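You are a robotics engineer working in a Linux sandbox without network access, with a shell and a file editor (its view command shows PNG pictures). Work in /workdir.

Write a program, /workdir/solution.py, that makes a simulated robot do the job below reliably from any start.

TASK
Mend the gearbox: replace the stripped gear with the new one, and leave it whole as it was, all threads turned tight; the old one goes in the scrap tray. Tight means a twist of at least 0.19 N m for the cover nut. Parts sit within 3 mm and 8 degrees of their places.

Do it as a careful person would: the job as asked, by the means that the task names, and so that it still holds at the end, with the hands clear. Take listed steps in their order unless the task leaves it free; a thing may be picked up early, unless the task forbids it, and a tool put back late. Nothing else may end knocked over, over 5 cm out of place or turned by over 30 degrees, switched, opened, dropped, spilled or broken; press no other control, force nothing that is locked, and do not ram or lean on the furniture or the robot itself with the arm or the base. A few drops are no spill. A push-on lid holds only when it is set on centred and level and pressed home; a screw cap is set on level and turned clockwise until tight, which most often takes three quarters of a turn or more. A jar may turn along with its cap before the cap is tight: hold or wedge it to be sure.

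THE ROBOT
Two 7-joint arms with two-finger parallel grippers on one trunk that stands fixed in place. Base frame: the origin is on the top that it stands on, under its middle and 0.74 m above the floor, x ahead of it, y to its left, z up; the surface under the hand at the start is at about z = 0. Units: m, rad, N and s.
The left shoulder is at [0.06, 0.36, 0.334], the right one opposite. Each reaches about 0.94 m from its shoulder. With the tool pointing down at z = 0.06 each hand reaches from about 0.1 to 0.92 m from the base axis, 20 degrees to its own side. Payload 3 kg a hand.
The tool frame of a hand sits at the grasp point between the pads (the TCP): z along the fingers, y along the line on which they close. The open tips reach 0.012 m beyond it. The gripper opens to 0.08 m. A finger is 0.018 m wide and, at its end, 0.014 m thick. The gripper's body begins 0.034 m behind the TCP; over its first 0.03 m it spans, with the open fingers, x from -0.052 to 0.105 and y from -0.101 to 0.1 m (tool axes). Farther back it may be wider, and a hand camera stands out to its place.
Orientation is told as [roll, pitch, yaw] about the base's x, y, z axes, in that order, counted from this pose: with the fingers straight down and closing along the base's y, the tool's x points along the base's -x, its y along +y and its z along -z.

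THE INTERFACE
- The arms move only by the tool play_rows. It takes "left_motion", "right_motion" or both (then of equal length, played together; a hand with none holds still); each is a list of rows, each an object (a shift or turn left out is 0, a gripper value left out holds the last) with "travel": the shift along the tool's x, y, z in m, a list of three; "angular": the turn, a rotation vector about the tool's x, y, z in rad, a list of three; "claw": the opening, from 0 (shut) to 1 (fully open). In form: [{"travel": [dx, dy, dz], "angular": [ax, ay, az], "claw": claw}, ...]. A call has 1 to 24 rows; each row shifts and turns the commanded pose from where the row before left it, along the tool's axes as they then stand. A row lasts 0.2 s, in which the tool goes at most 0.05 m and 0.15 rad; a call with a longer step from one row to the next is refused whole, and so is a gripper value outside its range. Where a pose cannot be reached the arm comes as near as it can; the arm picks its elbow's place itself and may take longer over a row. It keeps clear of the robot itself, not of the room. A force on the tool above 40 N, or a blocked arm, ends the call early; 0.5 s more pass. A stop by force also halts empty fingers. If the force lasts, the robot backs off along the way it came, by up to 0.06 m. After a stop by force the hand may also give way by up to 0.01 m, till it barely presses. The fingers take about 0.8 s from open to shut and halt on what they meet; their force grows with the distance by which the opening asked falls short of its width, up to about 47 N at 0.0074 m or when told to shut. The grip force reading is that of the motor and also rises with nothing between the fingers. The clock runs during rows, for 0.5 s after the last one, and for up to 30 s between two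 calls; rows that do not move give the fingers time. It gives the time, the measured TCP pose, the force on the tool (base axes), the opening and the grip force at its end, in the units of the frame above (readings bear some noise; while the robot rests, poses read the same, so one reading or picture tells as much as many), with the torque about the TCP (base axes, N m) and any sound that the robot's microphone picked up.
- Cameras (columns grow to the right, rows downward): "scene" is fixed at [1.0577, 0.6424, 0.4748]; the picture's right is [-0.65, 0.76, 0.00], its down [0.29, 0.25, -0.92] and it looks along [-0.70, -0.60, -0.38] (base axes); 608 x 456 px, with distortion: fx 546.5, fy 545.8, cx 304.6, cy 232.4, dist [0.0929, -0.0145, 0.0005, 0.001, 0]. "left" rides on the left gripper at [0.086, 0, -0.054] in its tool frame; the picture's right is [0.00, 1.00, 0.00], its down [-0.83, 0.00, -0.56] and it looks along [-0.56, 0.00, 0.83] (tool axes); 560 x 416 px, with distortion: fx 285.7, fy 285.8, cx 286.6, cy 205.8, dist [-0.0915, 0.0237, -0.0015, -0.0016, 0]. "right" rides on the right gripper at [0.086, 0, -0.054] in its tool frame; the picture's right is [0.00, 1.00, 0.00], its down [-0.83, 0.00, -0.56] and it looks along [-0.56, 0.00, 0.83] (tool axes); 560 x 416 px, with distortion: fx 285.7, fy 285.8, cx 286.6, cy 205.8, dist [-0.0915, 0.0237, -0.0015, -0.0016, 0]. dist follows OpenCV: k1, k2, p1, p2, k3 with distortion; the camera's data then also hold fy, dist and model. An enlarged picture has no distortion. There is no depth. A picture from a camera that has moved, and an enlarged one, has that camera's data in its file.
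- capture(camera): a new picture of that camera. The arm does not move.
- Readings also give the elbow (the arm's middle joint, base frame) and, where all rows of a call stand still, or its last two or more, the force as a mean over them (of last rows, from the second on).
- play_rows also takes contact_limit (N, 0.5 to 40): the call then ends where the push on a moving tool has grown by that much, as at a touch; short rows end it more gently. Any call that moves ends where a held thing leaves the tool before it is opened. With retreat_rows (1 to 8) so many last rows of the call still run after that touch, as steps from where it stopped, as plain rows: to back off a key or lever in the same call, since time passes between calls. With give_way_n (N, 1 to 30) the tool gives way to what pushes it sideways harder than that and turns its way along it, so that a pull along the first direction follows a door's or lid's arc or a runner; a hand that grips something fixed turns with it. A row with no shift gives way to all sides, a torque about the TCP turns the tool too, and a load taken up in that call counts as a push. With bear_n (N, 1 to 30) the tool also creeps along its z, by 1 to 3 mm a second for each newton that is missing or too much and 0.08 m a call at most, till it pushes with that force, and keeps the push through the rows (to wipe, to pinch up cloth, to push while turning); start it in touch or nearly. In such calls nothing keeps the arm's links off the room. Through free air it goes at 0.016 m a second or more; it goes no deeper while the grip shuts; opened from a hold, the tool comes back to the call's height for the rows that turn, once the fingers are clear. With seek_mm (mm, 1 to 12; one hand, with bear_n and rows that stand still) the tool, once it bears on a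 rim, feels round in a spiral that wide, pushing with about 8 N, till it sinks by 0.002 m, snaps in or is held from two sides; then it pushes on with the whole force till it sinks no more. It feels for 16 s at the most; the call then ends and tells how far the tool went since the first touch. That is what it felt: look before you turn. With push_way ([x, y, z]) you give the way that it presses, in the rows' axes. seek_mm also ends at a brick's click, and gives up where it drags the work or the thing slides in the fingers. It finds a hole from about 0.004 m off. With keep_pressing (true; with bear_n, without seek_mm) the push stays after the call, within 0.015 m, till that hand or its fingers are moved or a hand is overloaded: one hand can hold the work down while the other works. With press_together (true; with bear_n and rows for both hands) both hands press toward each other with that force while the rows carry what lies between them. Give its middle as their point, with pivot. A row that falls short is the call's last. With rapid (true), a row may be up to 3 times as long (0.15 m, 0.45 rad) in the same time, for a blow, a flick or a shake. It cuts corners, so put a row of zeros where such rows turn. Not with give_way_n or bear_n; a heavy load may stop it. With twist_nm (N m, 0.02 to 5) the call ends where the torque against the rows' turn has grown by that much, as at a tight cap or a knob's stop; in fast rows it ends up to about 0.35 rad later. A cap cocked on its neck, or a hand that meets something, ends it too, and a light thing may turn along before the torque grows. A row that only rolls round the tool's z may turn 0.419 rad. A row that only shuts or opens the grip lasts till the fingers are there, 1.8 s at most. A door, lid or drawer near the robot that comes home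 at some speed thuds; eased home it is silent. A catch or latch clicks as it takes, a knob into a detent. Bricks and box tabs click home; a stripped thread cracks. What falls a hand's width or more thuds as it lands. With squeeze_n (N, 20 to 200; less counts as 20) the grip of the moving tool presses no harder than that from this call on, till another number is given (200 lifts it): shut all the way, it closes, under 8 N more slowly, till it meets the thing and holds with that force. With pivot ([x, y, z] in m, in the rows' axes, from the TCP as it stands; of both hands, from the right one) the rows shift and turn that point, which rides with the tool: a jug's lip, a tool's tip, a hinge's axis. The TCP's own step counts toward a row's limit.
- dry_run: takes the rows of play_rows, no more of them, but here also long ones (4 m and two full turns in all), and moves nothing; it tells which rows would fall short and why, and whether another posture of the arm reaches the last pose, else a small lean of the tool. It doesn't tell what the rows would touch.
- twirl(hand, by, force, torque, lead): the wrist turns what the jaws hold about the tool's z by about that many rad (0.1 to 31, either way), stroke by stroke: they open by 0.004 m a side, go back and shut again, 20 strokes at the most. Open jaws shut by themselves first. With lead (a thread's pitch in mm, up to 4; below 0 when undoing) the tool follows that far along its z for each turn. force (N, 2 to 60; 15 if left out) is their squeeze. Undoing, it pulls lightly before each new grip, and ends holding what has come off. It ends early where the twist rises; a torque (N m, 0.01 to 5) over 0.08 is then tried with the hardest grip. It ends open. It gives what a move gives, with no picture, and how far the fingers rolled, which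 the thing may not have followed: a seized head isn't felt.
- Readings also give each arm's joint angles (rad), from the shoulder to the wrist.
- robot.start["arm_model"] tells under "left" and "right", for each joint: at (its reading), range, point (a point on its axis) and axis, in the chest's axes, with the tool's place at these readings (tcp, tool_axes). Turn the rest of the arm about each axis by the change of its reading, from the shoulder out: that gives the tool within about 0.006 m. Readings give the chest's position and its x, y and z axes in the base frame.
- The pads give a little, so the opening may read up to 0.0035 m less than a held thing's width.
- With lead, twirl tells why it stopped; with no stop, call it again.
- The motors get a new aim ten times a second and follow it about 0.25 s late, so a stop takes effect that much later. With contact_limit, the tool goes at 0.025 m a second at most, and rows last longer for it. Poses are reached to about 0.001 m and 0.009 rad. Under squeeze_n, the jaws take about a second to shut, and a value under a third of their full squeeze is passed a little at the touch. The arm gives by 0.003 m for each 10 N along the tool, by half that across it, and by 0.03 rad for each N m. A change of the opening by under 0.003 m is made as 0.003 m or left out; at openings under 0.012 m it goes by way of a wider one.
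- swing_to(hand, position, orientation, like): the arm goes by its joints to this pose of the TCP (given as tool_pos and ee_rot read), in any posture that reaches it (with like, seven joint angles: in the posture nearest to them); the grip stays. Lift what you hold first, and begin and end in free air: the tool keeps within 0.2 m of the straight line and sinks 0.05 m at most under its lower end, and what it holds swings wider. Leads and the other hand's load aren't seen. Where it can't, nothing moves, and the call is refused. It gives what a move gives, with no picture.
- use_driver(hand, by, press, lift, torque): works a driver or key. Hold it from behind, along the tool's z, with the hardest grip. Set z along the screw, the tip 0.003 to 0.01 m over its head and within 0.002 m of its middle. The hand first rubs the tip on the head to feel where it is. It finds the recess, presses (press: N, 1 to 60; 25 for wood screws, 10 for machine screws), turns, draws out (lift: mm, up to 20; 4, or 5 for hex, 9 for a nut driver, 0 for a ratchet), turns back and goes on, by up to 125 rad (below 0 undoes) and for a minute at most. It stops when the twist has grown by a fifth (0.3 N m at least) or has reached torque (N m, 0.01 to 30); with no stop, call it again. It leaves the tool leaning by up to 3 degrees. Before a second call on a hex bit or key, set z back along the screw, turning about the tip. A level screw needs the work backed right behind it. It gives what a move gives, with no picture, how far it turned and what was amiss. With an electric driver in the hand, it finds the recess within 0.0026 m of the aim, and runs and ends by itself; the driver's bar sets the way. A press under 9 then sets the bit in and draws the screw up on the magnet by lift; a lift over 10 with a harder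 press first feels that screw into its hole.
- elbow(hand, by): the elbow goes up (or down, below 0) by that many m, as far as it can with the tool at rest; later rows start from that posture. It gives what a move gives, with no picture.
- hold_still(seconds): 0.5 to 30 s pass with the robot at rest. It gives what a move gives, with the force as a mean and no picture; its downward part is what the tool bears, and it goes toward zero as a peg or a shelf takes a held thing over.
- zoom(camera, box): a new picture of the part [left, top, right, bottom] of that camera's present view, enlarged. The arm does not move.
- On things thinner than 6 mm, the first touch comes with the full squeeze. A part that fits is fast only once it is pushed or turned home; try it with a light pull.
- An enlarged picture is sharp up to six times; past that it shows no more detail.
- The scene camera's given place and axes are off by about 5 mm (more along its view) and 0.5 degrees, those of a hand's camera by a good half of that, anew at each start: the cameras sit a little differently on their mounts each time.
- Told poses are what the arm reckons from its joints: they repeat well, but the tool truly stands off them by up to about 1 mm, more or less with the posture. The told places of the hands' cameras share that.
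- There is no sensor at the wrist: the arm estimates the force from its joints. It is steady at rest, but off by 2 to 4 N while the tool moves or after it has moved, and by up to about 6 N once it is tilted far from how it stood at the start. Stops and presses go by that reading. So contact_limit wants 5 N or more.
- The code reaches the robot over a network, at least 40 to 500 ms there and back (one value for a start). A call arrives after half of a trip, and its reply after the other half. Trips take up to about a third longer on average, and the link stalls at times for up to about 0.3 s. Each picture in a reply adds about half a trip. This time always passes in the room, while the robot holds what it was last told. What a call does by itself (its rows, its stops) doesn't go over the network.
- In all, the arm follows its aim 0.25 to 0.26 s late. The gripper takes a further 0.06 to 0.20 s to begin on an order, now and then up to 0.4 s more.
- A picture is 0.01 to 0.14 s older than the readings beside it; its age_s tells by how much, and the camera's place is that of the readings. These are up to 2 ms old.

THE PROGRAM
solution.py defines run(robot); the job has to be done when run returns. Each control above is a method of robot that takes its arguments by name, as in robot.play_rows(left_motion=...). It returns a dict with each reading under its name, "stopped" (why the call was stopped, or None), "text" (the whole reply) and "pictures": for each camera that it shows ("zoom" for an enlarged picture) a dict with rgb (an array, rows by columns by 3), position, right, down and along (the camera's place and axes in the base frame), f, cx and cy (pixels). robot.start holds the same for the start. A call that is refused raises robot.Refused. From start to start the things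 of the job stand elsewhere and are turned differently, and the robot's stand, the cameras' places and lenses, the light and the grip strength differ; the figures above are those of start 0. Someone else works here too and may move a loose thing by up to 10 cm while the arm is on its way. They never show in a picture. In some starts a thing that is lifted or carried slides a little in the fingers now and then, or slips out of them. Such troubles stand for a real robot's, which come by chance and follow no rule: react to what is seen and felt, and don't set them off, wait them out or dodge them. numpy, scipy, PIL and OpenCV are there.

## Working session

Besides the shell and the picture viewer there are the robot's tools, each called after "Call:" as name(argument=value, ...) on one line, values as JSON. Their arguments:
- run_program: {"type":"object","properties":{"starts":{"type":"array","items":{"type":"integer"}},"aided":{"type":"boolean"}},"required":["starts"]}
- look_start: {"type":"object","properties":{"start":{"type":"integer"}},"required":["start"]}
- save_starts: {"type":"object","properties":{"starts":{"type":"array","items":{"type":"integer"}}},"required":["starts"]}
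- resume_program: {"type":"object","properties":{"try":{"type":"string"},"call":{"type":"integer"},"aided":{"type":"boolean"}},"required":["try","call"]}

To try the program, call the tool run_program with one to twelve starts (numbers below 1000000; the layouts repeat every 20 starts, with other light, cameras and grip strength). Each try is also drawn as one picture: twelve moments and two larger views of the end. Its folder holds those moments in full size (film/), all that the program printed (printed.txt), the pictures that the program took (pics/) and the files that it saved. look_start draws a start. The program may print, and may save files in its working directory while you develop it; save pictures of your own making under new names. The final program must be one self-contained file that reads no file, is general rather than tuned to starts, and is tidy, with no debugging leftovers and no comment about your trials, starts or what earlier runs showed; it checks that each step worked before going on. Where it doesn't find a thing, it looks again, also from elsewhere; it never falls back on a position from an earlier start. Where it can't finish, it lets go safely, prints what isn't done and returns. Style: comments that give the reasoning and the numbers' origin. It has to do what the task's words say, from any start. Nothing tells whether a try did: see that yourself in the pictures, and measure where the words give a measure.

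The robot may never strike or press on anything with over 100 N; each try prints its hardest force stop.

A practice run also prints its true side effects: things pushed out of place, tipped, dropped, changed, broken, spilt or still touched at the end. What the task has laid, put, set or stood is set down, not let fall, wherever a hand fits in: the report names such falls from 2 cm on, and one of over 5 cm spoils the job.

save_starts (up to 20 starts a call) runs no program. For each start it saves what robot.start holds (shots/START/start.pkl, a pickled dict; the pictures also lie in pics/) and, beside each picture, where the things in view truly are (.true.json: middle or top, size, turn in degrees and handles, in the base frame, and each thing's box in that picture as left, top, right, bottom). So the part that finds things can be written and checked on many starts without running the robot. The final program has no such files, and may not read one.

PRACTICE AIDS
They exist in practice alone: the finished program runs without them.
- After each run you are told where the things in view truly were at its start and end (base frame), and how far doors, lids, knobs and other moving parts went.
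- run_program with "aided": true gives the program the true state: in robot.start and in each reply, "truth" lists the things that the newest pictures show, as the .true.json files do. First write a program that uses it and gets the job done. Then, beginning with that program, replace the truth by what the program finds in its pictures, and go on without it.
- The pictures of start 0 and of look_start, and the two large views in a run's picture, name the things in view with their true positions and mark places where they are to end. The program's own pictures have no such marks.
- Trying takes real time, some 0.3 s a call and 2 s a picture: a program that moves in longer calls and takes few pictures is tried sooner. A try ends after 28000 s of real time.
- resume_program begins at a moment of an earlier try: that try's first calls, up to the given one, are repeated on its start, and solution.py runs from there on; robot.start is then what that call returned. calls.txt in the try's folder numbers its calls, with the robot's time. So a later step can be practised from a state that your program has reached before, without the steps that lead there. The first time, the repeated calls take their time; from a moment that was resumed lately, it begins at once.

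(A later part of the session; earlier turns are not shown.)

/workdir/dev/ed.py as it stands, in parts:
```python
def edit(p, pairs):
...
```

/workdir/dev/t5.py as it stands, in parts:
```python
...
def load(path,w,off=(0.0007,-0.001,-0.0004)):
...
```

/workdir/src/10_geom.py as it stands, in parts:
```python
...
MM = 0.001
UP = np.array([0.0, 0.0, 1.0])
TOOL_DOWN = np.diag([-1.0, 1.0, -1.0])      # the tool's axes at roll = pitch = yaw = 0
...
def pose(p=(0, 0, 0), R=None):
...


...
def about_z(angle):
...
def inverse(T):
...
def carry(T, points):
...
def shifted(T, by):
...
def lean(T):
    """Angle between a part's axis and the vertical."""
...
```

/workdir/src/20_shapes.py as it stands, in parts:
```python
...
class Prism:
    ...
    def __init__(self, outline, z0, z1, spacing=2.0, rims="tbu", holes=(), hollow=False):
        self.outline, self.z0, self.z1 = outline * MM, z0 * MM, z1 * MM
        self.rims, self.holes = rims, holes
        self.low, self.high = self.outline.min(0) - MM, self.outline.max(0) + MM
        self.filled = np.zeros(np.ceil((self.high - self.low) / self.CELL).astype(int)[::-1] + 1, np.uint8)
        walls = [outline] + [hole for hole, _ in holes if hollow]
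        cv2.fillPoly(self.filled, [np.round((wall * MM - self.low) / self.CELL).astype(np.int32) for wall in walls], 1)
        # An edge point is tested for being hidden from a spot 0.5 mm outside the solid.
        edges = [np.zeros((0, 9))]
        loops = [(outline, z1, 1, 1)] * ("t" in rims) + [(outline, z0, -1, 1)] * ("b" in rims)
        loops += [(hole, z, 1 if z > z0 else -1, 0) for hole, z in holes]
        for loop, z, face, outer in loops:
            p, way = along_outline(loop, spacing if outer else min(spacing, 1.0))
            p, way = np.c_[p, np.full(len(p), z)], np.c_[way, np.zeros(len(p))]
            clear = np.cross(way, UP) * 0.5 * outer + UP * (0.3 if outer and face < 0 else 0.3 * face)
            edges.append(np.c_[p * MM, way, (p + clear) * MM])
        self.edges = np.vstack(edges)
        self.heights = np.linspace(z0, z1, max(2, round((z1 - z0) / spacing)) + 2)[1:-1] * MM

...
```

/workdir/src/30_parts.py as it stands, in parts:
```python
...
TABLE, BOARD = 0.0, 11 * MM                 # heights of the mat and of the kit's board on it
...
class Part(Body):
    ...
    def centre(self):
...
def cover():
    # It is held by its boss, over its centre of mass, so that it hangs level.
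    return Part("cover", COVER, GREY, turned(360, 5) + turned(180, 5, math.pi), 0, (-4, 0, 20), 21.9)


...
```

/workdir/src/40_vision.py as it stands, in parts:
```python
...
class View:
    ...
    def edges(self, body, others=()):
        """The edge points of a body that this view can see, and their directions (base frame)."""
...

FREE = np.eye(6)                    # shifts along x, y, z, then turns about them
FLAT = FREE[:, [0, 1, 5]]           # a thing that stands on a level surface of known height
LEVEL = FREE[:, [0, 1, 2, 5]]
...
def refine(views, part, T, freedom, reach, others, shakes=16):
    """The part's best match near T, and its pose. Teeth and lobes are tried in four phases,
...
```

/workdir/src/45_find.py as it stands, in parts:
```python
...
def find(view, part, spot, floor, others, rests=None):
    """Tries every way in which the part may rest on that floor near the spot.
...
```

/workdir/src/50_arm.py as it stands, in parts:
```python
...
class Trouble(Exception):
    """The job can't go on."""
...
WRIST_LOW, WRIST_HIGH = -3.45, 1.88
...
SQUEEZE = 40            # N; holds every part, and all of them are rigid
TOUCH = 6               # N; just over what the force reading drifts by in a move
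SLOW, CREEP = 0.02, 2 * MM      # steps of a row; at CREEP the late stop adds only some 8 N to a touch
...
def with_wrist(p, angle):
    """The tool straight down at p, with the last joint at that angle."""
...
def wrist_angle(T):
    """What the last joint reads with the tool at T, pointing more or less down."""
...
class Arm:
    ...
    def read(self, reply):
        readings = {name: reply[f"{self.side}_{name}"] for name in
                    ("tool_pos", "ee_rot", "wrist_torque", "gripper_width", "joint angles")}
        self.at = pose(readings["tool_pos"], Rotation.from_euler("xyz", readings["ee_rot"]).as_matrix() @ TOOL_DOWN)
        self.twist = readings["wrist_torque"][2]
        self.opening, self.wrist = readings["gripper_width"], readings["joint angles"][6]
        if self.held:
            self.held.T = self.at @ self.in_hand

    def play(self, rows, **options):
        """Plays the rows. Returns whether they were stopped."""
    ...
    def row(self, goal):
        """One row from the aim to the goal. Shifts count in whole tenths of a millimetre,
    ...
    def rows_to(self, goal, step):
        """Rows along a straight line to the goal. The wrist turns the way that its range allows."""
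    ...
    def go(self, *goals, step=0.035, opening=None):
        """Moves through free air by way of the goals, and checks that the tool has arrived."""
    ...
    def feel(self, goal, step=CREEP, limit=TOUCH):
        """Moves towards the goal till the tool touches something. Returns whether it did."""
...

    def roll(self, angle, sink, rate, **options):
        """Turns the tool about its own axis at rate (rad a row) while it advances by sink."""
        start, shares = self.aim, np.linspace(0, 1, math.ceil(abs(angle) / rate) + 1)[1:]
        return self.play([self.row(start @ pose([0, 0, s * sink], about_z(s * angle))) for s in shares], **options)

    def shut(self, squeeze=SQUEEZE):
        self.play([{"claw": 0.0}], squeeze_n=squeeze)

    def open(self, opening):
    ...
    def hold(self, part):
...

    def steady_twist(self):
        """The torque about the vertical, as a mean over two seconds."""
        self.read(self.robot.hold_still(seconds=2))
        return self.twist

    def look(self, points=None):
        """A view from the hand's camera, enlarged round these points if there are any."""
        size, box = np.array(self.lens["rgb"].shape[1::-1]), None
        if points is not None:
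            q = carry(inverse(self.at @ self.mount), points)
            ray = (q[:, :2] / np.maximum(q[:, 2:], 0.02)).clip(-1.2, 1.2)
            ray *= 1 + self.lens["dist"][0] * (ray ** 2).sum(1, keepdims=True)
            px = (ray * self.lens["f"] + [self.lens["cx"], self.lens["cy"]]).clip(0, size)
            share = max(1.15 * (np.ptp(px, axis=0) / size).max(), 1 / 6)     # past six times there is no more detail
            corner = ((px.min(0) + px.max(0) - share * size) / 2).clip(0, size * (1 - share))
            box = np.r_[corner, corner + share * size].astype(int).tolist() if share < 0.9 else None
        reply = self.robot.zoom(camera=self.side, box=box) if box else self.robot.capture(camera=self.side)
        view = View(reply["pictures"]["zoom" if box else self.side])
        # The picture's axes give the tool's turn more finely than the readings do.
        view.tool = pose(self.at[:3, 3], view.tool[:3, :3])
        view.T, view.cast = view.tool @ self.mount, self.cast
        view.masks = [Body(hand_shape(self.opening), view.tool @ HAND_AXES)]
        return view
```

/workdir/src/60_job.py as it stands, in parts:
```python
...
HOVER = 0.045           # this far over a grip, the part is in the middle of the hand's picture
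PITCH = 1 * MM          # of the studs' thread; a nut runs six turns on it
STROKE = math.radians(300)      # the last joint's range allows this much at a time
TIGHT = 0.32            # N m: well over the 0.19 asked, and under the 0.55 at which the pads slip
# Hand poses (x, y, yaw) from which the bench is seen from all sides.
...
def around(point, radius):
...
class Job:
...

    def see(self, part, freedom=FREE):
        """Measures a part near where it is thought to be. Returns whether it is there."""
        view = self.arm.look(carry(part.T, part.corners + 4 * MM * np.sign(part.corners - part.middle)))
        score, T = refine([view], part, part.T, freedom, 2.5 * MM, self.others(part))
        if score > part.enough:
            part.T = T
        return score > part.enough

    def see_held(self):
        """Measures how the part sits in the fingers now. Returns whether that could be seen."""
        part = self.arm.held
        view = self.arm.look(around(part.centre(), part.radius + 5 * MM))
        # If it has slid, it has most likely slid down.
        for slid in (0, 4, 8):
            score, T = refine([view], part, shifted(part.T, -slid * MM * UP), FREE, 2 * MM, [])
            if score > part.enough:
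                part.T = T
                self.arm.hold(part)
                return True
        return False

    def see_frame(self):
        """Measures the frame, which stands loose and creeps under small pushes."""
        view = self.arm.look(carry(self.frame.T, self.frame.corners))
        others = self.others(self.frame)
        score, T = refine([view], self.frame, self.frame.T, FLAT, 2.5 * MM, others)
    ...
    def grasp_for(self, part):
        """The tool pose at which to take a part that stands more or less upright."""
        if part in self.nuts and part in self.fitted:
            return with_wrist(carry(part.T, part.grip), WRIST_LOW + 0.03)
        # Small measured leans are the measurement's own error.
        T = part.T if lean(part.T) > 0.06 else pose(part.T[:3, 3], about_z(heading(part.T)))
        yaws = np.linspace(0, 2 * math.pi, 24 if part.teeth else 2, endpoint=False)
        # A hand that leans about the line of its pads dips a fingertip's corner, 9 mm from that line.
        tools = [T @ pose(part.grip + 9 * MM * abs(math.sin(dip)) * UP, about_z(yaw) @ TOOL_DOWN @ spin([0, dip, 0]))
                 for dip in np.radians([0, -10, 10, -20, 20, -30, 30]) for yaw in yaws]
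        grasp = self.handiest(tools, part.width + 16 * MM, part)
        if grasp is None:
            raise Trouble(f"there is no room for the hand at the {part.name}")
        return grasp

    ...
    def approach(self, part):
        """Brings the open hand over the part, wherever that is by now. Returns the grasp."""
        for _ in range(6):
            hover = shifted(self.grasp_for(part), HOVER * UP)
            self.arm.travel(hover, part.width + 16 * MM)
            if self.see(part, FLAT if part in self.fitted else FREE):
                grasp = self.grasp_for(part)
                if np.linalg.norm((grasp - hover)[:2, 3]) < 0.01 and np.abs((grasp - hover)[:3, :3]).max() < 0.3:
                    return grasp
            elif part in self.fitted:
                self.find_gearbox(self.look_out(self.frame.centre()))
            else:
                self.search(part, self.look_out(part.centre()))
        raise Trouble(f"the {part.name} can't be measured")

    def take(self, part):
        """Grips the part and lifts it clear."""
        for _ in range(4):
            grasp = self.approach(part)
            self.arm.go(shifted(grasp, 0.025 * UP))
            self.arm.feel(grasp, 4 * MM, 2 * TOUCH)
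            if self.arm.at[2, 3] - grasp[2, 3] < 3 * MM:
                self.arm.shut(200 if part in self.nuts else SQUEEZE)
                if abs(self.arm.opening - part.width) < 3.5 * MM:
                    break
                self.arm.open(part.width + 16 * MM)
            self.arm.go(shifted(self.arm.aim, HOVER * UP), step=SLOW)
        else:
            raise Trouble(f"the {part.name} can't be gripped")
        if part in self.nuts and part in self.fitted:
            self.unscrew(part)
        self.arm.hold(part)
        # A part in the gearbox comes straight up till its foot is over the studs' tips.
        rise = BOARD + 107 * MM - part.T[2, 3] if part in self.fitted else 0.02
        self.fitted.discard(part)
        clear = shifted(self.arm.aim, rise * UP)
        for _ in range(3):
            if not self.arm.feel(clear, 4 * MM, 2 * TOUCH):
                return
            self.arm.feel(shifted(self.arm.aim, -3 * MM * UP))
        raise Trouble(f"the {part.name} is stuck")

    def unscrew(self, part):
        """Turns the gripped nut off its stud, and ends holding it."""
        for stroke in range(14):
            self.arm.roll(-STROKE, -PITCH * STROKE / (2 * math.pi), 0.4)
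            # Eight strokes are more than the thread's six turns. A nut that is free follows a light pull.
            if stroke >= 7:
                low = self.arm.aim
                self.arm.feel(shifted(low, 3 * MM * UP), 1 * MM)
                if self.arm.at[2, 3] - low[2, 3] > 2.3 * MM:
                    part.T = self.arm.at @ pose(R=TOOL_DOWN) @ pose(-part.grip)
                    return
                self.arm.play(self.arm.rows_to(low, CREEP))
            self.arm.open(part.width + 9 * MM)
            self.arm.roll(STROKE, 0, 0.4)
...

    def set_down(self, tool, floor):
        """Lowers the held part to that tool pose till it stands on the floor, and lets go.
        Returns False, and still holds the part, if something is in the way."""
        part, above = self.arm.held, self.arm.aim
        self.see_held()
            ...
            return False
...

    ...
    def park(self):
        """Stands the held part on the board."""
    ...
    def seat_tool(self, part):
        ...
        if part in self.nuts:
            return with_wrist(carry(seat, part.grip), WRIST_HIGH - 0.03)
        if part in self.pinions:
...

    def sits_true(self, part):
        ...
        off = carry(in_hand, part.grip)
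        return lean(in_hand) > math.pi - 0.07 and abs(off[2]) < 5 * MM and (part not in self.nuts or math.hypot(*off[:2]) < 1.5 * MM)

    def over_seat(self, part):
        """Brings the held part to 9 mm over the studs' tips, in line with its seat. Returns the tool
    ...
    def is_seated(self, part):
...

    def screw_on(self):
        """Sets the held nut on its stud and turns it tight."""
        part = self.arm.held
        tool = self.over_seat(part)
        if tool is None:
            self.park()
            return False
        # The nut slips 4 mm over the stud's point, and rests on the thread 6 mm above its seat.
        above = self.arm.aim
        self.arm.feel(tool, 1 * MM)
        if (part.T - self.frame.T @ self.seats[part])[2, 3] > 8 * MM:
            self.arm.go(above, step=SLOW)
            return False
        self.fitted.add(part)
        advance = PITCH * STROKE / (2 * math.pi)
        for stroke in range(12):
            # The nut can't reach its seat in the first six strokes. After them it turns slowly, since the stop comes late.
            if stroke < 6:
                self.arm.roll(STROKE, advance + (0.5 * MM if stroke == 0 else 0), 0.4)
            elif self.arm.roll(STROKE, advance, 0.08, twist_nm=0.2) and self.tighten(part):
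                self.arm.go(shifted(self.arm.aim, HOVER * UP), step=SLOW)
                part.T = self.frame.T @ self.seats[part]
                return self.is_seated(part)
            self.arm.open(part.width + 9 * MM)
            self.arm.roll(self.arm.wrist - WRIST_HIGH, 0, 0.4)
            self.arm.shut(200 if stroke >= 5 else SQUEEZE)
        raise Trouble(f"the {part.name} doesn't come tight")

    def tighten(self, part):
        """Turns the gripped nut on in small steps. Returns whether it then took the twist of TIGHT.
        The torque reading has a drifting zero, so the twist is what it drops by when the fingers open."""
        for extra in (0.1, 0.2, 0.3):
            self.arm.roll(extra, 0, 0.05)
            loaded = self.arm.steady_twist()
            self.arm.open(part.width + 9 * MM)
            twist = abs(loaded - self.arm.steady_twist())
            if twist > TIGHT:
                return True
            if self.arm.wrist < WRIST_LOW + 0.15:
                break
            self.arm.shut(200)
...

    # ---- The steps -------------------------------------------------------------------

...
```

View /workdir/pics/b.png

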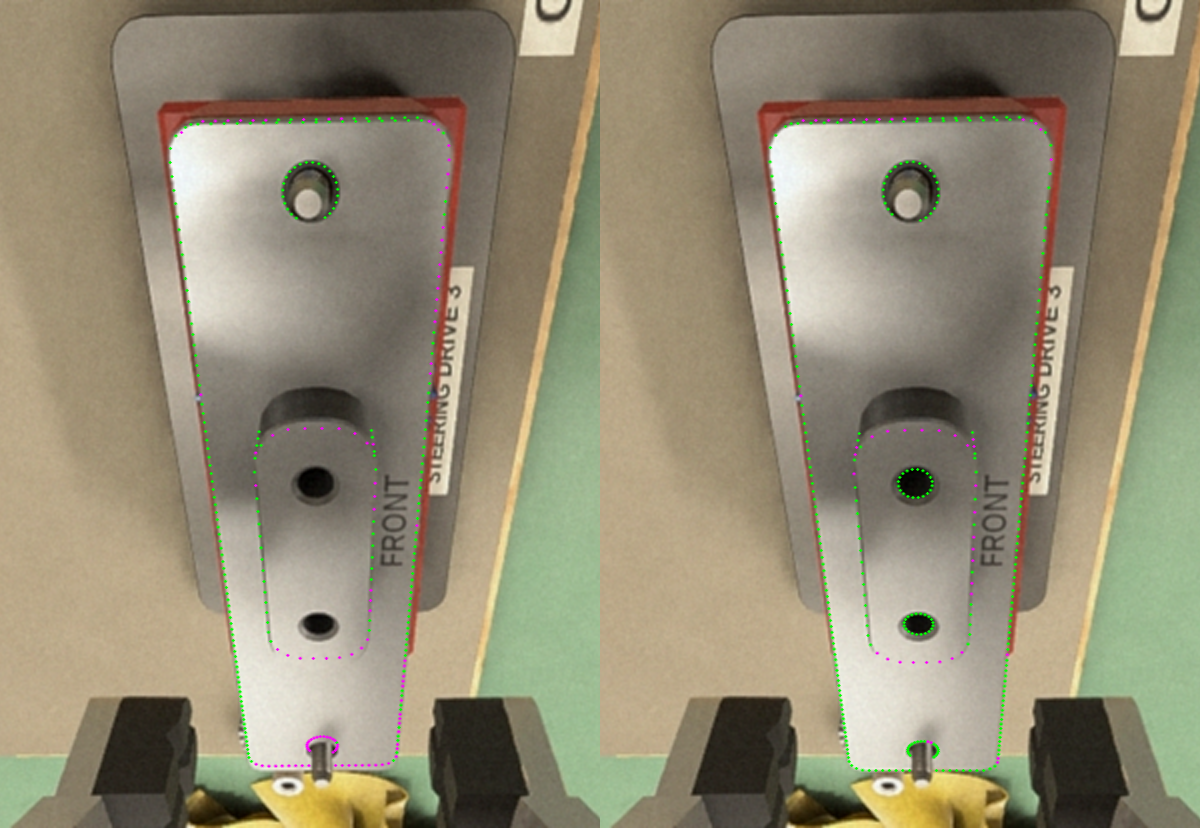

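```bash
cd /workdir; for s in 0 2 5 13; do python3 - <<E
import json,glob
t=json.load(open(glob.glob('shots/$s/pics/*scene.true.json')[0] if glob.glob('shots/$s/pics/*scene.true.json') else glob.glob('shots/$s/*scene.true.json')[0]))
t=t if isinstance(t,list) else t.get('things',t)
for x in t: print($s,{k:v for k,v in x.items() if k not in('box',)})
E
done | cut -c1-200 | grep -i "cover\|frame\|board" ; grep "refine\|mount \[" runs/012_start13/log.txt | head -14 | cut -c1-170; grep "see cover\|see_frame" runs/012_start[05]/log.txt | cut -c1-170
```

```text
0 {'name': 'gearbox cover', 'centre': [0.59, 0.113, 0.106], 'size': [0.168, 0.044, 0.019], 'yaw': -180.0, 'tilt': 0, 'foot_top_z': [0.096, 0.115]}
0 {'name': 'cover nut', 'centre': [0.664, 0.113, 0.114], 'size': [0.025, 0.025, 0.024], 'yaw': -180.0, 'tilt': 0, 'foot_top_z': [0.102, 0.126]}
0 {'name': 'cover nut', 'centre': [0.516, 0.113, 0.114], 'size': [0.025, 0.025, 0.024], 'yaw': -180.0, 'tilt': 0, 'foot_top_z': [0.102, 0.126]}
0 {'name': 'gearbox frame', 'centre': [0.59, 0.113, 0.062], 'size': [0.2, 0.1, 0.101], 'yaw': -180.0, 'tilt': 0, 'foot_top_z': [0.011, 0.112]}
0 {'name': 'gearbox kit board', 'centre': [0.45, 0.03, 0.011], 'size': [0.72, 0.32, 0.021], 'yaw': -180.0, 'tilt': 0, 'foot_top_z': [0.0, 0.021]}
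2 {'name': 'gearbox cover', 'centre': [0.59, 0.113, 0.106], 'size': [0.168, 0.044, 0.019], 'yaw': 180.0, 'tilt': 0, 'foot_top_z': [0.096, 0.115]}
2 {'name': 'cover nut', 'centre': [0.664, 0.113, 0.114], 'size': [0.025, 0.025, 0.024], 'yaw': -180.0, 'tilt': 0, 'foot_top_z': [0.102, 0.126]}
2 {'name': 'cover nut', 'centre': [0.516, 0.113, 0.114], 'size': [0.025, 0.025, 0.024], 'yaw': -180.0, 'tilt': 0, 'foot_top_z': [0.102, 0.126]}
2 {'name': 'gearbox frame', 'centre': [0.59, 0.113, 0.062], 'size': [0.2, 0.1, 0.101], 'yaw': 180.0, 'tilt': 0, 'foot_top_z': [0.011, 0.112]}
2 {'name': 'gearbox kit board', 'centre': [0.45, 0.03, 0.011], 'size': [0.72, 0.32, 0.021], 'yaw': -180.0, 'tilt': 0, 'foot_top_z': [0.0, 0.021]}
5 {'name': 'gearbox cover', 'centre': [0.59, 0.113, 0.106], 'size': [0.168, 0.044, 0.019], 'yaw': 180.0, 'tilt': 0, 'foot_top_z': [0.096, 0.115]}
5 {'name': 'cover nut', 'centre': [0.664, 0.113, 0.114], 'size': [0.025, 0.025, 0.024], 'yaw': -180.0, 'tilt': 0, 'foot_top_z': [0.102, 0.126]}
5 {'name': 'cover nut', 'centre': [0.516, 0.113, 0.114], 'size': [0.025, 0.025, 0.024], 'yaw': -180.0, 'tilt': 0, 'foot_top_z': [0.102, 0.126]}
5 {'name': 'gearbox frame', 'centre': [0.59, 0.113, 0.062], 'size': [0.2, 0.1, 0.101], 'yaw': 180.0, 'tilt': 0, 'foot_top_z': [0.011, 0.112]}
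5 {'name': 'gearbox kit board', 'centre': [0.45, 0.03, 0.011], 'size': [0.72, 0.32, 0.021], 'yaw': 180.0, 'tilt': 0, 'foot_top_z': [0.0, 0.021]}
13 {'name': 'gearbox cover', 'centre': [0.64, 0.113, 0.106], 'size': [0.168, 0.044, 0.019], 'yaw': 180.0, 'tilt': 0, 'foot_top_z': [0.096, 0.115]}
13 {'name': 'cover nut', 'centre': [0.714, 0.113, 0.114], 'size': [0.025, 0.025, 0.024], 'yaw': -180.0, 'tilt': 0, 'foot_top_z': [0.102, 0.126]}
13 {'name': 'cover nut', 'centre': [0.566, 0.113, 0.114], 'size': [0.025, 0.025, 0.024], 'yaw': -180.0, 'tilt': 0, 'foot_top_z': [0.102, 0.126]}
13 {'name': 'gearbox kit board', 'centre': [0.5, 0.03, 0.011], 'size': [0.72, 0.32, 0.021], 'yaw': -180.0, 'tilt': 0, 'foot_top_z': [0.0, 0.021]}
13 {'name': 'gearbox frame', 'centre': [0.64, 0.113, 0.062], 'size': [0.2, 0.1, 0.101], 'yaw': 180.0, 'tilt': 0, 'foot_top_z': [0.011, 0.112]}
      mount [ 1.73 -3.7   1.15] [-0.0038 -0.0028 -0.0003]
      mount [ 1.2  -2.48  0.11] [-0.0025 -0.0017  0.0034]
      refine<calibrate gearbox 0.62 at [639.55 113.38  11.  ] head -0.1 lean 0.0 | in tool [-85.95  21.05 288.95]
      refine<see first nut 0.63 at [565.54 114.54 102.  ] head 44.7 lean 0.0 | in tool [-0.4  -0.51 63.6 ]
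      refine<see_held first nut 0.89 at [517.97   3.48  56.9 ] head 81.0 lean 0.5 | in tool [ 0.26 -0.26 18.1 ]
      refine<see first nut 0.72 at [517.58   3.29  13.13] head 109.4 lean 1.2 | in tool [ 1.23 -0.23 62.27]
      refine<see second nut 0.58 at [712.35 113.82 102.  ] head -14.5 lean 0.0 | in tool [-1.67  0.96 64.01]
      refine<see_held second nut 0.77 at [589.72 -42.75  57.84] head -81.9 lean 0.4 | in tool [ 1.19 -0.24 16.96]
      refine<see second nut 0.66 at [589.87 -42.69  13.02] head -53.6 lean 0.6 | in tool [ 1.3   0.36 61.39]
      refine<see cover 0.45 at [641.43 113.69  96.  ] head 0.1 lean 0.0 | in tool [-4.7   0.32 64.7 ]
      refine<see cover 0.45 at [641.4  113.73  96.  ] head 0.1 lean 0.0 | in tool [-3.69 -0.1  65.39]
      refine<see cover 0.41 at [641.41 113.65  96.  ] head 0.1 lean 0.0 | in tool [-4.09 -0.75 65.02]
      refine<see cover 0.44 at [641.48 113.55  96.  ] head 0.1 lean 0.0 | in tool [-4.51 -0.72 65.18]
      refine<see cover 0.40 at [641.76 113.66  96.  ] head 0.1 lean 0.0 | in tool [-4.5  -0.04 65.49]
runs/012_start0/log.txt:      refine<see cover 0.63 at [590.5  113.73  96.  ] head 0.1 lean 0.0 | in tool [-4.33 -0.12 65.1 ]
runs/012_start0/log.txt:      refine<see cover 0.52 at [374.5   64.15  10.17] head -89.8 lean 1.2 | in tool [-3.47 -0.41 65.43]
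runs/012_start0/log.txt:154 [t_new_gear>inspect>see_frame] zoom {'camera': 'left', 'box': [104, 23, 469, 294]}
runs/012_start0/log.txt:      refine<see_frame frame 0.67 at [590.34 113.48  11.  ] head 0.2 lean 0.0 | in tool [ -1.64  -0.16 153.8 ]
runs/012_start0/log.txt:163 [g>fit_in>over_seat>see_frame] zoom {'camera': 'left', 'box': [58, 0, 531, 351]}
runs/012_start0/log.txt:      refine<see_frame frame 0.77 at [589.91 113.86  11.  ] head 0.1 lean 0.0 | in tool [ -6.93  -6.58 153.4 ]
runs/012_start0/log.txt:172 [>is_seated>inspect>see_frame] zoom {'camera': 'left', 'box': [105, 20, 471, 292]}
runs/012_start0/log.txt:      refine<see_frame frame 0.66 at [590.11 113.21  11.  ] head 0.2 lean 0.0 | in tool [ -0.61   0.46 154.5 ]
runs/012_start0/log.txt:182 [g>fit_in>over_seat>see_frame] zoom {'camera': 'left', 'box': [47, 15, 507, 356]}
runs/012_start0/log.txt:      refine<see_frame frame 0.59 at [590.28 113.65  11.  ] head 0.1 lean 0.0 | in tool [-26.69   2.94 154.06]
runs/012_start0/log.txt:191 [>is_seated>inspect>see_frame] zoom {'camera': 'left', 'box': [105, 19, 473, 293]}
runs/012_start0/log.txt:      refine<see_frame frame 0.66 at [589.94 113.4   11.  ] head 0.2 lean 0.0 | in tool [  0.27   0.68 153.8 ]
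runs/012_start0/log.txt:      refine<see cover 0.50 at [374.53  64.27  10.03] head -89.7 lean 1.0 | in tool [-3.94 -0.03 65.09]
runs/012_start0/log.txt:      refine<see cover 0.51 at [374.45  64.16  10.08] head -89.7 lean 1.1 | in tool [-4.15 -0.18 65.33]
runs/012_start0/log.txt:205 [g>fit_in>over_seat>see_frame] zoom {'camera': 'left', 'box': [0, 0, 482, 358]}
runs/012_start0/log.txt:      refine<see_frame frame 0.68 at [590.32 113.31  11.  ] head 0.2 lean 0.0 | in tool [ -5.83 -70.5  152.81]
runs/012_start0/log.txt:213 [>is_seated>inspect>see_frame] zoom {'camera': 'left', 'box': [105, 21, 472, 293]}
runs/012_start0/log.txt:      refine<see_frame frame 0.62 at [590.21 113.29  11.  ] head 0.2 lean 0.0 | in tool [ -0.38   1.34 153.89]
runs/012_start0/log.txt:      refine<see cover 0.58 at [590.55 113.64  96.68] head 0.6 lean 0.2 | in tool [ 0.01  1.23 68.21]
runs/012_start0/log.txt:223 [screw_on>over_seat>see_frame] zoom {'camera': 'left', 'box': [14, 47, 351, 297]}
runs/012_start0/log.txt:      refine<see_frame frame 0.69 at [590.22 114.25  11.  ] head 0.1 lean 0.0 | in tool [-17.05 -71.17 154.51]
runs/012_start0/log.txt:242 [screw_on>over_seat>see_frame] zoom {'camera': 'left', 'box': [12, 47, 349, 298]}
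runs/012_start0/log.txt:      refine<see_frame frame 0.67 at [590.34 114.1   11.  ] head 0.2 lean 0.0 | in tool [-16.11 -72.74 153.93]
runs/012_start0/log.txt:261 [screw_on>over_seat>see_frame] zoom {'camera': 'left', 'box': [12, 46, 350, 297]}
runs/012_start0/log.txt:      refine<see_frame frame 0.71 at [590.4  114.05  11.  ] head 0.2 lean 0.0 | in tool [-15.42 -72.34 154.16]
runs/012_start0/log.txt:280 [screw_on>over_seat>see_frame] zoom {'camera': 'left', 'box': [13, 48, 350, 298]}
runs/012_start0/log.txt:      refine<see_frame frame 0.69 at [590.21 113.94  11.  ] head 0.1 lean 0.0 | in tool [-16.51 -71.85 153.84]
runs/012_start0/log.txt:299 [screw_on>over_seat>see_frame] zoom {'camera': 'left', 'box': [13, 47, 350, 297]}
runs/012_start0/log.txt:      refine<see_frame frame 0.68 at [590.47 114.03  11.  ] head 0.2 lean 0.0 | in tool [-16.28 -72.37 154.41]
runs/012_start0/log.txt:318 [screw_on>over_seat>see_frame] zoom {'camera': 'left', 'box': [12, 48, 350, 299]}
runs/012_start0/log.txt:      refine<see_frame frame 0.68 at [590.39 114.23  11.  ] head 0.2 lean 0.0 | in tool [-16.78 -72.24 153.71]
runs/012_start5/log.txt:      refine<see cover 0.63 at [590.48 112.7   96.  ] head 0.1 lean 0.0 | in tool [-5.87  0.27 64.4 ]
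runs/012_start5/log.txt:      refine<see cover 0.51 at [374.18  64.77  11.3 ] head -89.7 lean 0.7 | in tool [-4.03 -0.04 64.  ]
runs/012_start5/log.txt:169 [t_new_gear>inspect>see_frame] zoom {'camera': 'left', 'box': [98, 25, 465, 298]}
runs/012_start5/log.txt:      refine<see_frame frame 0.69 at [589.73 112.54  11.  ] head -0.1 lean 0.0 | in tool [ -0.28  -0.12 154.8 ]
runs/012_start5/log.txt:178 [g>fit_in>over_seat>see_frame] zoom {'camera': 'left', 'box': [66, 25, 510, 356]}
runs/012_start5/log.txt:      refine<see_frame frame 0.79 at [589.62 112.93  11.  ] head -0.1 lean 0.0 | in tool [-33.05  -5.08 151.21]
runs/012_start5/log.txt:195 [g>fit_in>over_seat>see_frame] zoom {'camera': 'left', 'box': [23, 0, 518, 367]}
runs/012_start5/log.txt:      refine<see_frame frame 0.78 at [589.63 112.77  11.  ] head -0.0 lean 0.0 | in tool [ -8.91   3.07 153.81]
runs/012_start5/log.txt:204 [>is_seated>inspect>see_frame] zoom {'camera': 'left', 'box': [98, 24, 467, 298]}
runs/012_start5/log.txt:      refine<see_frame frame 0.64 at [589.59 112.26  11.  ] head -0.0 lean 0.0 | in tool [  0.25   0.05 154.3 ]
runs/012_start5/log.txt:214 [g>fit_in>over_seat>see_frame] zoom {'camera': 'left', 'box': [59, 22, 517, 362]}
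runs/012_start5/log.txt:      refine<see_frame frame 0.63 at [589.88 112.64  11.  ] head 0.1 lean 0.0 | in tool [-27.    -1.37 153.82]
runs/012_start5/log.txt:223 [>is_seated>inspect>see_frame] zoom {'camera': 'left', 'box': [98, 23, 467, 298]}
runs/012_start5/log.txt:      refine<see_frame frame 0.58 at [589.9  112.77  11.  ] head 0.1 lean 0.0 | in tool [  1.07   0.17 154.3 ]
runs/012_start5/log.txt:      refine<see cover 0.54 at [373.99  64.87  11.18] head -89.8 lean 0.9 | in tool [-3.8   0.08 65.33]
runs/012_start5/log.txt:232 [g>fit_in>over_seat>see_frame] zoom {'camera': 'left', 'box': [0, 0, 481, 357]}
runs/012_start5/log.txt:      refine<see_frame frame 0.73 at [589.97 112.16  11.  ] head -0.0 lean 0.0 | in tool [ -5.04 -73.8  153.07]
runs/012_start5/log.txt:      refine<see cover 0.80 at [686.68 -32.83  10.79] head 0.6 lean 0.6 | in tool [-10.6   -1.11  68.73]
runs/012_start5/log.txt:      refine<see cover 0.70 at [686.72 -32.72  10.73] head 0.6 lean 0.7 | in tool [-4.82  0.69 65.06]
runs/012_start5/log.txt:249 [g>fit_in>over_seat>see_frame] zoom {'camera': 'left', 'box': [0, 0, 481, 357]}
runs/012_start5/log.txt:      refine<see_frame frame 0.70 at [589.78 112.27  11.  ] head -0.0 lean 0.0 | in tool [ -3.89 -69.31 154.47]
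runs/012_start5/log.txt:257 [>is_seated>inspect>see_frame] zoom {'camera': 'left', 'box': [97, 24, 467, 299]}
runs/012_start5/log.txt:      refine<see_frame frame 0.61 at [589.29 112.37  11.  ] head 0.0 lean 0.0 | in tool [  0.12  -0.24 153.6 ]
runs/012_start5/log.txt:      refine<see cover 0.58 at [589.18 112.61  96.72] head 0.3 lean 0.2 | in tool [-0.07 -0.62 67.88]
runs/012_start5/log.txt:266 [screw_on>over_seat>see_frame] zoom {'camera': 'left', 'box': [9, 51, 346, 302]}
runs/012_start5/log.txt:      refine<see_frame frame 0.74 at [589.96 112.89  11.  ] head -0.1 lean 0.0 | in tool [-16.48 -73.48 154.62]
runs/012_start5/log.txt:283 [screw_on>over_seat>see_frame] zoom {'camera': 'left', 'box': [8, 51, 347, 303]}
runs/012_start5/log.txt:      refine<see_frame frame 0.75 at [589.9  112.87  11.  ] head -0.1 lean 0.0 | in tool [-16.18 -72.37 153.63]
runs/012_start5/log.txt:300 [screw_on>over_seat>see_frame] zoom {'camera': 'left', 'box': [8, 52, 346, 303]}
runs/012_start5/log.txt:      refine<see_frame frame 0.74 at [589.84 112.55  11.  ] head -0.1 lean 0.0 | in tool [-16.38 -73.02 153.81]
runs/012_start5/log.txt:317 [screw_on>over_seat>see_frame] zoom {'camera': 'left', 'box': [8, 53, 346, 304]}
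runs/012_start5/log.txt:      refine<see_frame frame 0.75 at [589.9  112.77  11.  ] head -0.1 lean 0.0 | in tool [-17.11 -72.93 153.56]
runs/012_start5/log.txt:334 [screw_on>over_seat>see_frame] zoom {'camera': 'left', 'box': [9, 51, 348, 302]}
runs/012_start5/log.txt:      refine<see_frame frame 0.75 at [590.06 112.92  11.  ] head -0.1 lean 0.0 | in tool [-15.97 -71.96 154.07]
runs/012_start5/log.txt:351 [screw_on>over_seat>see_frame] zoom {'camera': 'left', 'box': [6, 51, 347, 303]}
runs/012_start5/log.txt:      refine<see_frame frame 0.75 at [590.12 112.87  11.  ] head -0.1 lean 0.0 | in tool [-15.54 -73.12 153.24]
```

```bash
cd /workdir; nproc; free -g | head -2; grep -h -B1 "stripped gear" runs/012_start[025]/log.txt | cut -c1-150 | grep -v "^--"
```

```text
2
               total        used        free      shared  buff/cache   available
Mem:               3           0           3           0           0           3
139 [bring>take>approach>see] zoom {'camera': 'left', 'box': [196, 132, 380, 268]}
      refine<see stripped gear 0.68 at [599.74 113.56  61.  ] head 7.7 lean 0.0 | in tool [ 0.08  0.37 78.2 ]
146 [ring>scrap>set_down>see_held] zoom {'camera': 'left', 'box': [163, 190, 405, 370]}
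      refine<see_held stripped gear 0.59 at [162.66 121.07  88.67] head -6.5 lean 12.2 | in tool [-0.31 -0.06 32.99]
152 [bring>scrap>set_down>see] zoom {'camera': 'left', 'box': [205, 152, 368, 273]}
      refine<see stripped gear 0.71 at [165.79 121.41  15.07] head 23.6 lean 0.1 | in tool [-11.87   2.05  80.92]
139 [bring>take>approach>see] zoom {'camera': 'left', 'box': [194, 131, 386, 274]}
      refine<see stripped gear 0.67 at [600.28 113.06  61.  ] head 7.7 lean 0.0 | in tool [-0.18  0.99 77.2 ]
146 [ring>scrap>set_down>see_held] zoom {'camera': 'left', 'box': [156, 193, 413, 383]}
      refine<see_held stripped gear 0.57 at [161.74 121.58  88.85] head -19.7 lean 12.6 | in tool [ 0.3   0.01 32.65]
152 [bring>scrap>set_down>see] zoom {'camera': 'left', 'box': [203, 147, 374, 274]}
      refine<see stripped gear 0.39 at [165.12 117.97  13.86] head -18.5 lean 5.2 | in tool [-14.42   1.51  81.32]
152 [bring>take>approach>see] zoom {'camera': 'left', 'box': [189, 140, 375, 278]}
      refine<see stripped gear 0.66 at [599.36 112.7   61.  ] head 7.5 lean 0.0 | in tool [-0.48 -0.02 77.3 ]
154 [bring>take>approach>see] zoom {'camera': 'left', 'box': [192, 140, 374, 276]}
      refine<see stripped gear 0.65 at [599.51 112.64  61.  ] head 22.4 lean 0.0 | in tool [ 0.42 -0.06 77.1 ]
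161 [ring>scrap>set_down>see_held] zoom {'camera': 'left', 'box': [153, 201, 401, 385]}
      refine<see_held stripped gear 0.69 at [160.15 123.25  89.1 ] head -36.6 lean 12.1 | in tool [ 0.42 -0.05 32.41]
167 [bring>scrap>set_down>see] zoom {'camera': 'left', 'box': [201, 154, 367, 277]}
      refine<see stripped gear 0.66 at [161.33 120.83  14.98] head -38.0 lean 0.2 | in tool [-12.17   0.81  80.67]
```

```bash
cd /workdir; cat dev/ed.py; grep "unscrew" runs/012_start13/log.txt | sed -n '26,34p;58,70p' | cut -c1-150
```

```text
def edit(p, pairs):
    p='/workdir/'+p; s=open(p).read()
    for a,b in pairs:
        if isinstance(a,tuple):
            i=s.index(a[0]); j=s.index(a[1],i) if a[1] else len(s); s=s[:i]+b+s[j:]
        else:
            assert s.count(a)==1,(p,a,s.count(a)); s=s.replace(a,b)
    open(p,'w').write(s)
74 [bring>take>unscrew] rows 1 | t 214 p 565.7 114.8 127.2 r -0.002 -0.002 1.369 F 0 -1 1 Tz 0.02 w 0.0331 q7 1.796 
75 [bring>take>unscrew] rows 14 | t 218 p 565.7 114.4 127.6 r -0.005 -0.004 2.409 F -1 1 2 Tz 0.06 w 0.0331 q7 -3.009 
76 [bring>take>unscrew] rows 1 squee=40 | t 219 p 565.4 114.0 127.6 r -0.004 -0.003 2.414 F -1 -0 2 Tz 0.01 w 0.0246 q7 -3.005 
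77 [bring>take>unscrew] rows 14 | t 223 p 565.6 114.6 128.0 r -0.002 0.000 1.370 F -1 0 1 Tz 0.13 w 0.0246 q7 1.798 
78 [bring>take>unscrew] rows 5 conta=6 | t 225 p 565.6 114.5 130.6 r -0.002 0.000 1.367 F -2 0 -0 Tz 0.08 w 0.0246 q7 1.796 
94 [bring>take>unscrew] rows 14 | t 260 p 713.7 116.7 120.9 r 0.000 -0.004 1.461 F 3 3 1 Tz 0.02 w 0.0255 q7 1.688 
95 [bring>take>unscrew] rows 1 | t 262 p 713.7 116.7 120.8 r 0.000 -0.004 1.465 F 0 0 2 Tz 0.0 w 0.0336 q7 1.689 
96 [bring>take>unscrew] rows 14 | t 265 p 712.5 113.8 121.5 r -0.005 0.001 2.492 F -1 0 2 Tz -0.01 w 0.0336 q7 -3.093 
97 [bring>take>unscrew] rows 1 squee=40 | t 267 p 713.4 114.9 121.6 r -0.006 0.002 2.501 F 1 1 3 Tz 0.08 w 0.0251 q7 -3.087 
121 [bring>take>unscrew] rows 1 squee=40 | t 329 p 713.2 115.4 126.4 r -0.005 0.001 2.503 F -0 4 3 Tz 0.04 w 0.0251 q7 -3.084 
122 [bring>take>unscrew] rows 14 | t 332 p 714.0 115.7 127.9 r -0.007 0.003 1.463 F 4 2 2 Tz 0.02 w 0.0251 q7 1.698 
123 [bring>take>unscrew] rows 5 conta=6 | t 334 p 712.1 113.7 130.3 r -0.002 -0.002 1.454 F -1 -1 2 Tz -0.11 w 0.0251 q7 1.698 
```

```bash
cd /workdir; cat > /tmp/e.py <<'E'
exec(open('dev/ed.py').read())
edit('src/20_shapes.py',[
("""            edges.append(np.c_[p * MM, way, (p + clear) * MM])""",
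"""            clear[:, 2] += (z1 if face > 0 else z0) - z
            edges.append(np.c_[p * MM, way, (p + clear) * MM])""")])
edit('src/30_parts.py',[("0, (-4, 0, 20), 21.9)","0, (-4, 0, 20), 21.9, enough=0.45)")])
edit('src/50_arm.py',[
("""("tool_pos", "ee_rot", "wrist_torque", "gripper_width", "joint angles")}""","""("tool_pos", "ee_rot", "force", "wrist_torque", "gripper_width", "joint angles")}"""),
("""        self.twist = readings["wrist_torque"][2]
""","""        self.load = np.array([readings["force"][2], readings["wrist_torque"][2]])
"""),
(("    def roll(","    def shut("),'''    def seek(self):
        """Feels round on a rim for the hole in it, and sinks in."""
        self.play([{}] * 5, bear_n=8, seek_mm=4)
        self.aim = self.at

    def roll(self, angle, sink=0.0, rate=0.4, about=(0, 0, 0), **options):
        """Turns the tool about its own axis, or about one beside that, at rate (rad a row)
        while it advances by sink. Returns whether it was stopped."""
        axis, shares = self.aim @ pose(about), np.linspace(0, 1, math.ceil(abs(angle) / rate) + 1)[1:]
        goals = [axis @ pose([0, 0, s * sink], about_z(s * angle)) @ inverse(pose(about)) for s in shares]
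        return self.play([self.row(goal) for goal in goals], **options)

'''),
(("    def steady_twist(","    def look("),'''    def unload(self, opening):
        """Opens the fingers. Returns the upward force and the twist that they bore till then.
        These readings have a zero that shifts with each move of the arm, but not with the fingers'."""
        loaded = self.load
        self.open(opening)
        return loaded - self.load

'''),
])
edit('src/60_job.py',[
("""TIGHT = 0.32            # N m: well over the 0.19 asked, and under the 0.55 at which the pads slip""",
"""TIGHT = 0.28            # N m: half as much again as asked; the pads slip at 0.4 to 0.55"""),
(("    def see(self","    def see_held("),'''    def see(self, part, freedom=FREE):
        """Measures a part near where it is thought to be. Returns whether it is there."""
        view, others = self.arm.look(carry(part.T, part.corners + 6 * MM * np.sign(part.corners - part.middle))), self.others(part)
        score, T = refine([view], part, part.T, freedom, 2.5 * MM, others)
        if score < CLEAR:
            floor = carry(part.T, part.corners)[:, 2].min()
            score, T = max((score, T), find(view, part, part.centre(), floor, others, [part.T[:3, :3]]), key=lambda f: f[0])
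        if score > part.enough:
            part.T = T
        return score > part.enough

    def centre_on(self, part, wrist):
        """Takes the open hand, which is round a nut on its stud, onto the nut's axis and to that angle of
        the last joint. On the way it looks from two opposite sides, which cancels the camera's errors."""
        views = []
        for angle in (wrist - math.copysign(math.pi, wrist), wrist):
            self.arm.roll(wrist_angle(self.arm.aim) - angle)
            views.append(self.arm.look(around(part.centre(), part.radius + 5 * MM)))
        score, T = refine(views, part, part.T, LEVEL, 2.5 * MM, self.others(part))
        if score > part.enough:
            part.T = T
            self.arm.go(with_wrist(carry(T, part.grip), wrist), step=SLOW)
        return score > part.enough

'''),
("""            return with_wrist(carry(part.T, part.grip), WRIST_LOW + 0.03)""","""            return with_wrist(carry(part.T, part.grip), WRIST_LOW + math.pi)"""),
("FLAT if part in self.fitted else FREE","LEVEL if part in self.fitted else FREE"),
(("    def take(self","    def set_down("),'''    def take(self, part):
        """Grips the part and lifts it clear."""
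        screwed = part in self.nuts and part in self.fitted
        for _ in range(4):
            grasp = self.approach(part)
            self.arm.go(shifted(grasp, 0.025 * UP))
            self.arm.feel(grasp, 4 * MM, 2 * TOUCH)
            if self.arm.at[2, 3] - grasp[2, 3] < 3 * MM and (not screwed or self.centre_on(part, WRIST_LOW)):
                self.arm.shut(200 if screwed else SQUEEZE)
                if abs(self.arm.opening - part.width) < 3.5 * MM:
                    break
                self.arm.open(part.width + 16 * MM)
            self.arm.go(shifted(self.arm.aim, HOVER * UP), step=SLOW)
        else:
            raise Trouble(f"the {part.name} can't be gripped")
        if screwed:
            self.unscrew(part)
        self.arm.hold(part)
        # A part in the gearbox comes straight up till its foot is over the studs' tips.
        rise = BOARD + 107 * MM - part.T[2, 3] if part in self.fitted else 0.02
        self.fitted.discard(part)
        clear = shifted(self.arm.aim, rise * UP)
        for _ in range(3):
            if not self.arm.feel(clear, 4 * MM, 2 * TOUCH):
                return
            self.arm.feel(shifted(self.arm.aim, -3 * MM * UP))
        raise Trouble(f"the {part.name} is stuck")

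    def unscrew(self, part):
        """Turns the gripped nut off its stud, and ends holding it."""
        for stroke in range(14):
            # Seven strokes are just under the thread's six turns; from there on the nut rises no further.
            self.arm.roll(-STROKE, -LEAD * STROKE * (stroke < 7))
            low = self.arm.aim
            # Drawn up by 2.5 mm, the arm pulls with 8 N on a nut that is still on the thread.
            if stroke >= 7:
                self.arm.play(self.arm.rows_to(shifted(low, 2.5 * MM * UP), 1 * MM) + [{}])
            pull = -self.arm.unload(part.width + 9 * MM)[0]
            if stroke >= 7:
                self.arm.go(low)
                if pull < 2:
                    self.arm.shut()
                    part.T = self.arm.at @ pose(R=TOOL_DOWN) @ pose(-part.grip)
                    return
            self.arm.roll(STROKE)
            self.arm.shut()
        raise Trouble(f"the {part.name} doesn't come off")

'''),
("""PITCH = 1 * MM          # of the studs' thread; a nut runs six turns on it""","""LEAD = 1 * MM / (2 * math.pi)   # per rad: the studs' thread has a pitch of 1 mm, and a nut runs six turns on it"""),
("""            return with_wrist(carry(seat, part.grip), WRIST_HIGH - 0.03)""",
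"""            tool = with_wrist(seat[:3, 3], WRIST_HIGH - 0.03)
            return shifted(tool, seat[:3, 3] - (tool @ self.arm.in_hand)[:3, 3])"""),
("""        return lean(in_hand) > math.pi - 0.07 and abs(off[2]) < 5 * MM and (part not in self.nuts or math.hypot(*off[:2]) < 1.5 * MM)""",
"""        return lean(in_hand) > math.pi - 0.07 and np.abs(off).max() < 5 * MM"""),
(("    def screw_on(","    # ---- The steps"),'''    def screw_on(self):
        """Sets the held nut on its stud and turns it tight."""
        part = self.arm.held
        tool = self.over_seat(part)
        if tool is None:
            self.park()
            return False
        # The nut slips 4 mm over the stud's point, and rests on the thread 6 mm above its seat.
        above = self.arm.aim
        self.arm.feel(tool, 1 * MM)
        if self.arm.at[2, 3] - tool[2, 3] > 8 * MM:
            self.arm.seek()
        if self.arm.at[2, 3] - tool[2, 3] > 8 * MM:
            self.arm.go(above, step=SLOW)
            return False
        # The first stroke, about the nut's own axis, catches the thread. Then the hand is centred on it.
        self.arm.roll(STROKE, LEAD * STROKE + 0.5 * MM, 0.14, self.arm.in_hand[:3, 3] * [1, 1, 0])
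        self.arm.open(part.width + 14 * MM)
        self.fitted.add(part)
        tight = self.centre_on(part, WRIST_HIGH) and self.run_down(part)
        self.arm.go(shifted(self.arm.aim, HOVER * UP), step=SLOW)
        return tight and self.is_seated(part)

    def run_down(self, part):
        """Turns the nut between the open fingers down its thread. Returns whether it came tight."""
        turned = STROKE
        while turned < 10 * 2 * math.pi:
            # The thread is five turns long at least. From there on the hand turns slowly, since the stop comes late.
            early, start = turned + STROKE < 5.1 * 2 * math.pi, wrist_angle(self.arm.aim)
            stroke = start - WRIST_LOW
            self.arm.shut(SQUEEZE if early else 200)
            if early:
                self.arm.roll(stroke, LEAD * stroke)
            elif self.arm.roll(stroke - 0.15, LEAD * stroke * (turned < 6 * 2 * math.pi), 0.08, twist_nm=0.25):
                # The reading ripples by as much as stopped the turn, so the nut's twist is measured afresh.
                self.arm.roll(0.12, rate=0.06)
            if self.arm.unload(part.width + 9 * MM)[1] > TIGHT and not early:
                return True
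            turned += start - wrist_angle(self.arm.aim)
            if wrist_angle(self.arm.aim) < WRIST_LOW + 1:
                self.arm.roll(wrist_angle(self.arm.aim) - WRIST_HIGH)
        return False

'''),
])
edit('src/40_vision.py',[("""FREE = np.eye(6) ""","""CLEAR = 0.6                         # a match that leaves no doubt
FREE = np.eye(6) """)])
E
python3 /tmp/e.py; grep -n "PITCH\|steady_twist\|\.twist" src/*.py; dev/build.sh dev
```

```text
1447 solution.py
```

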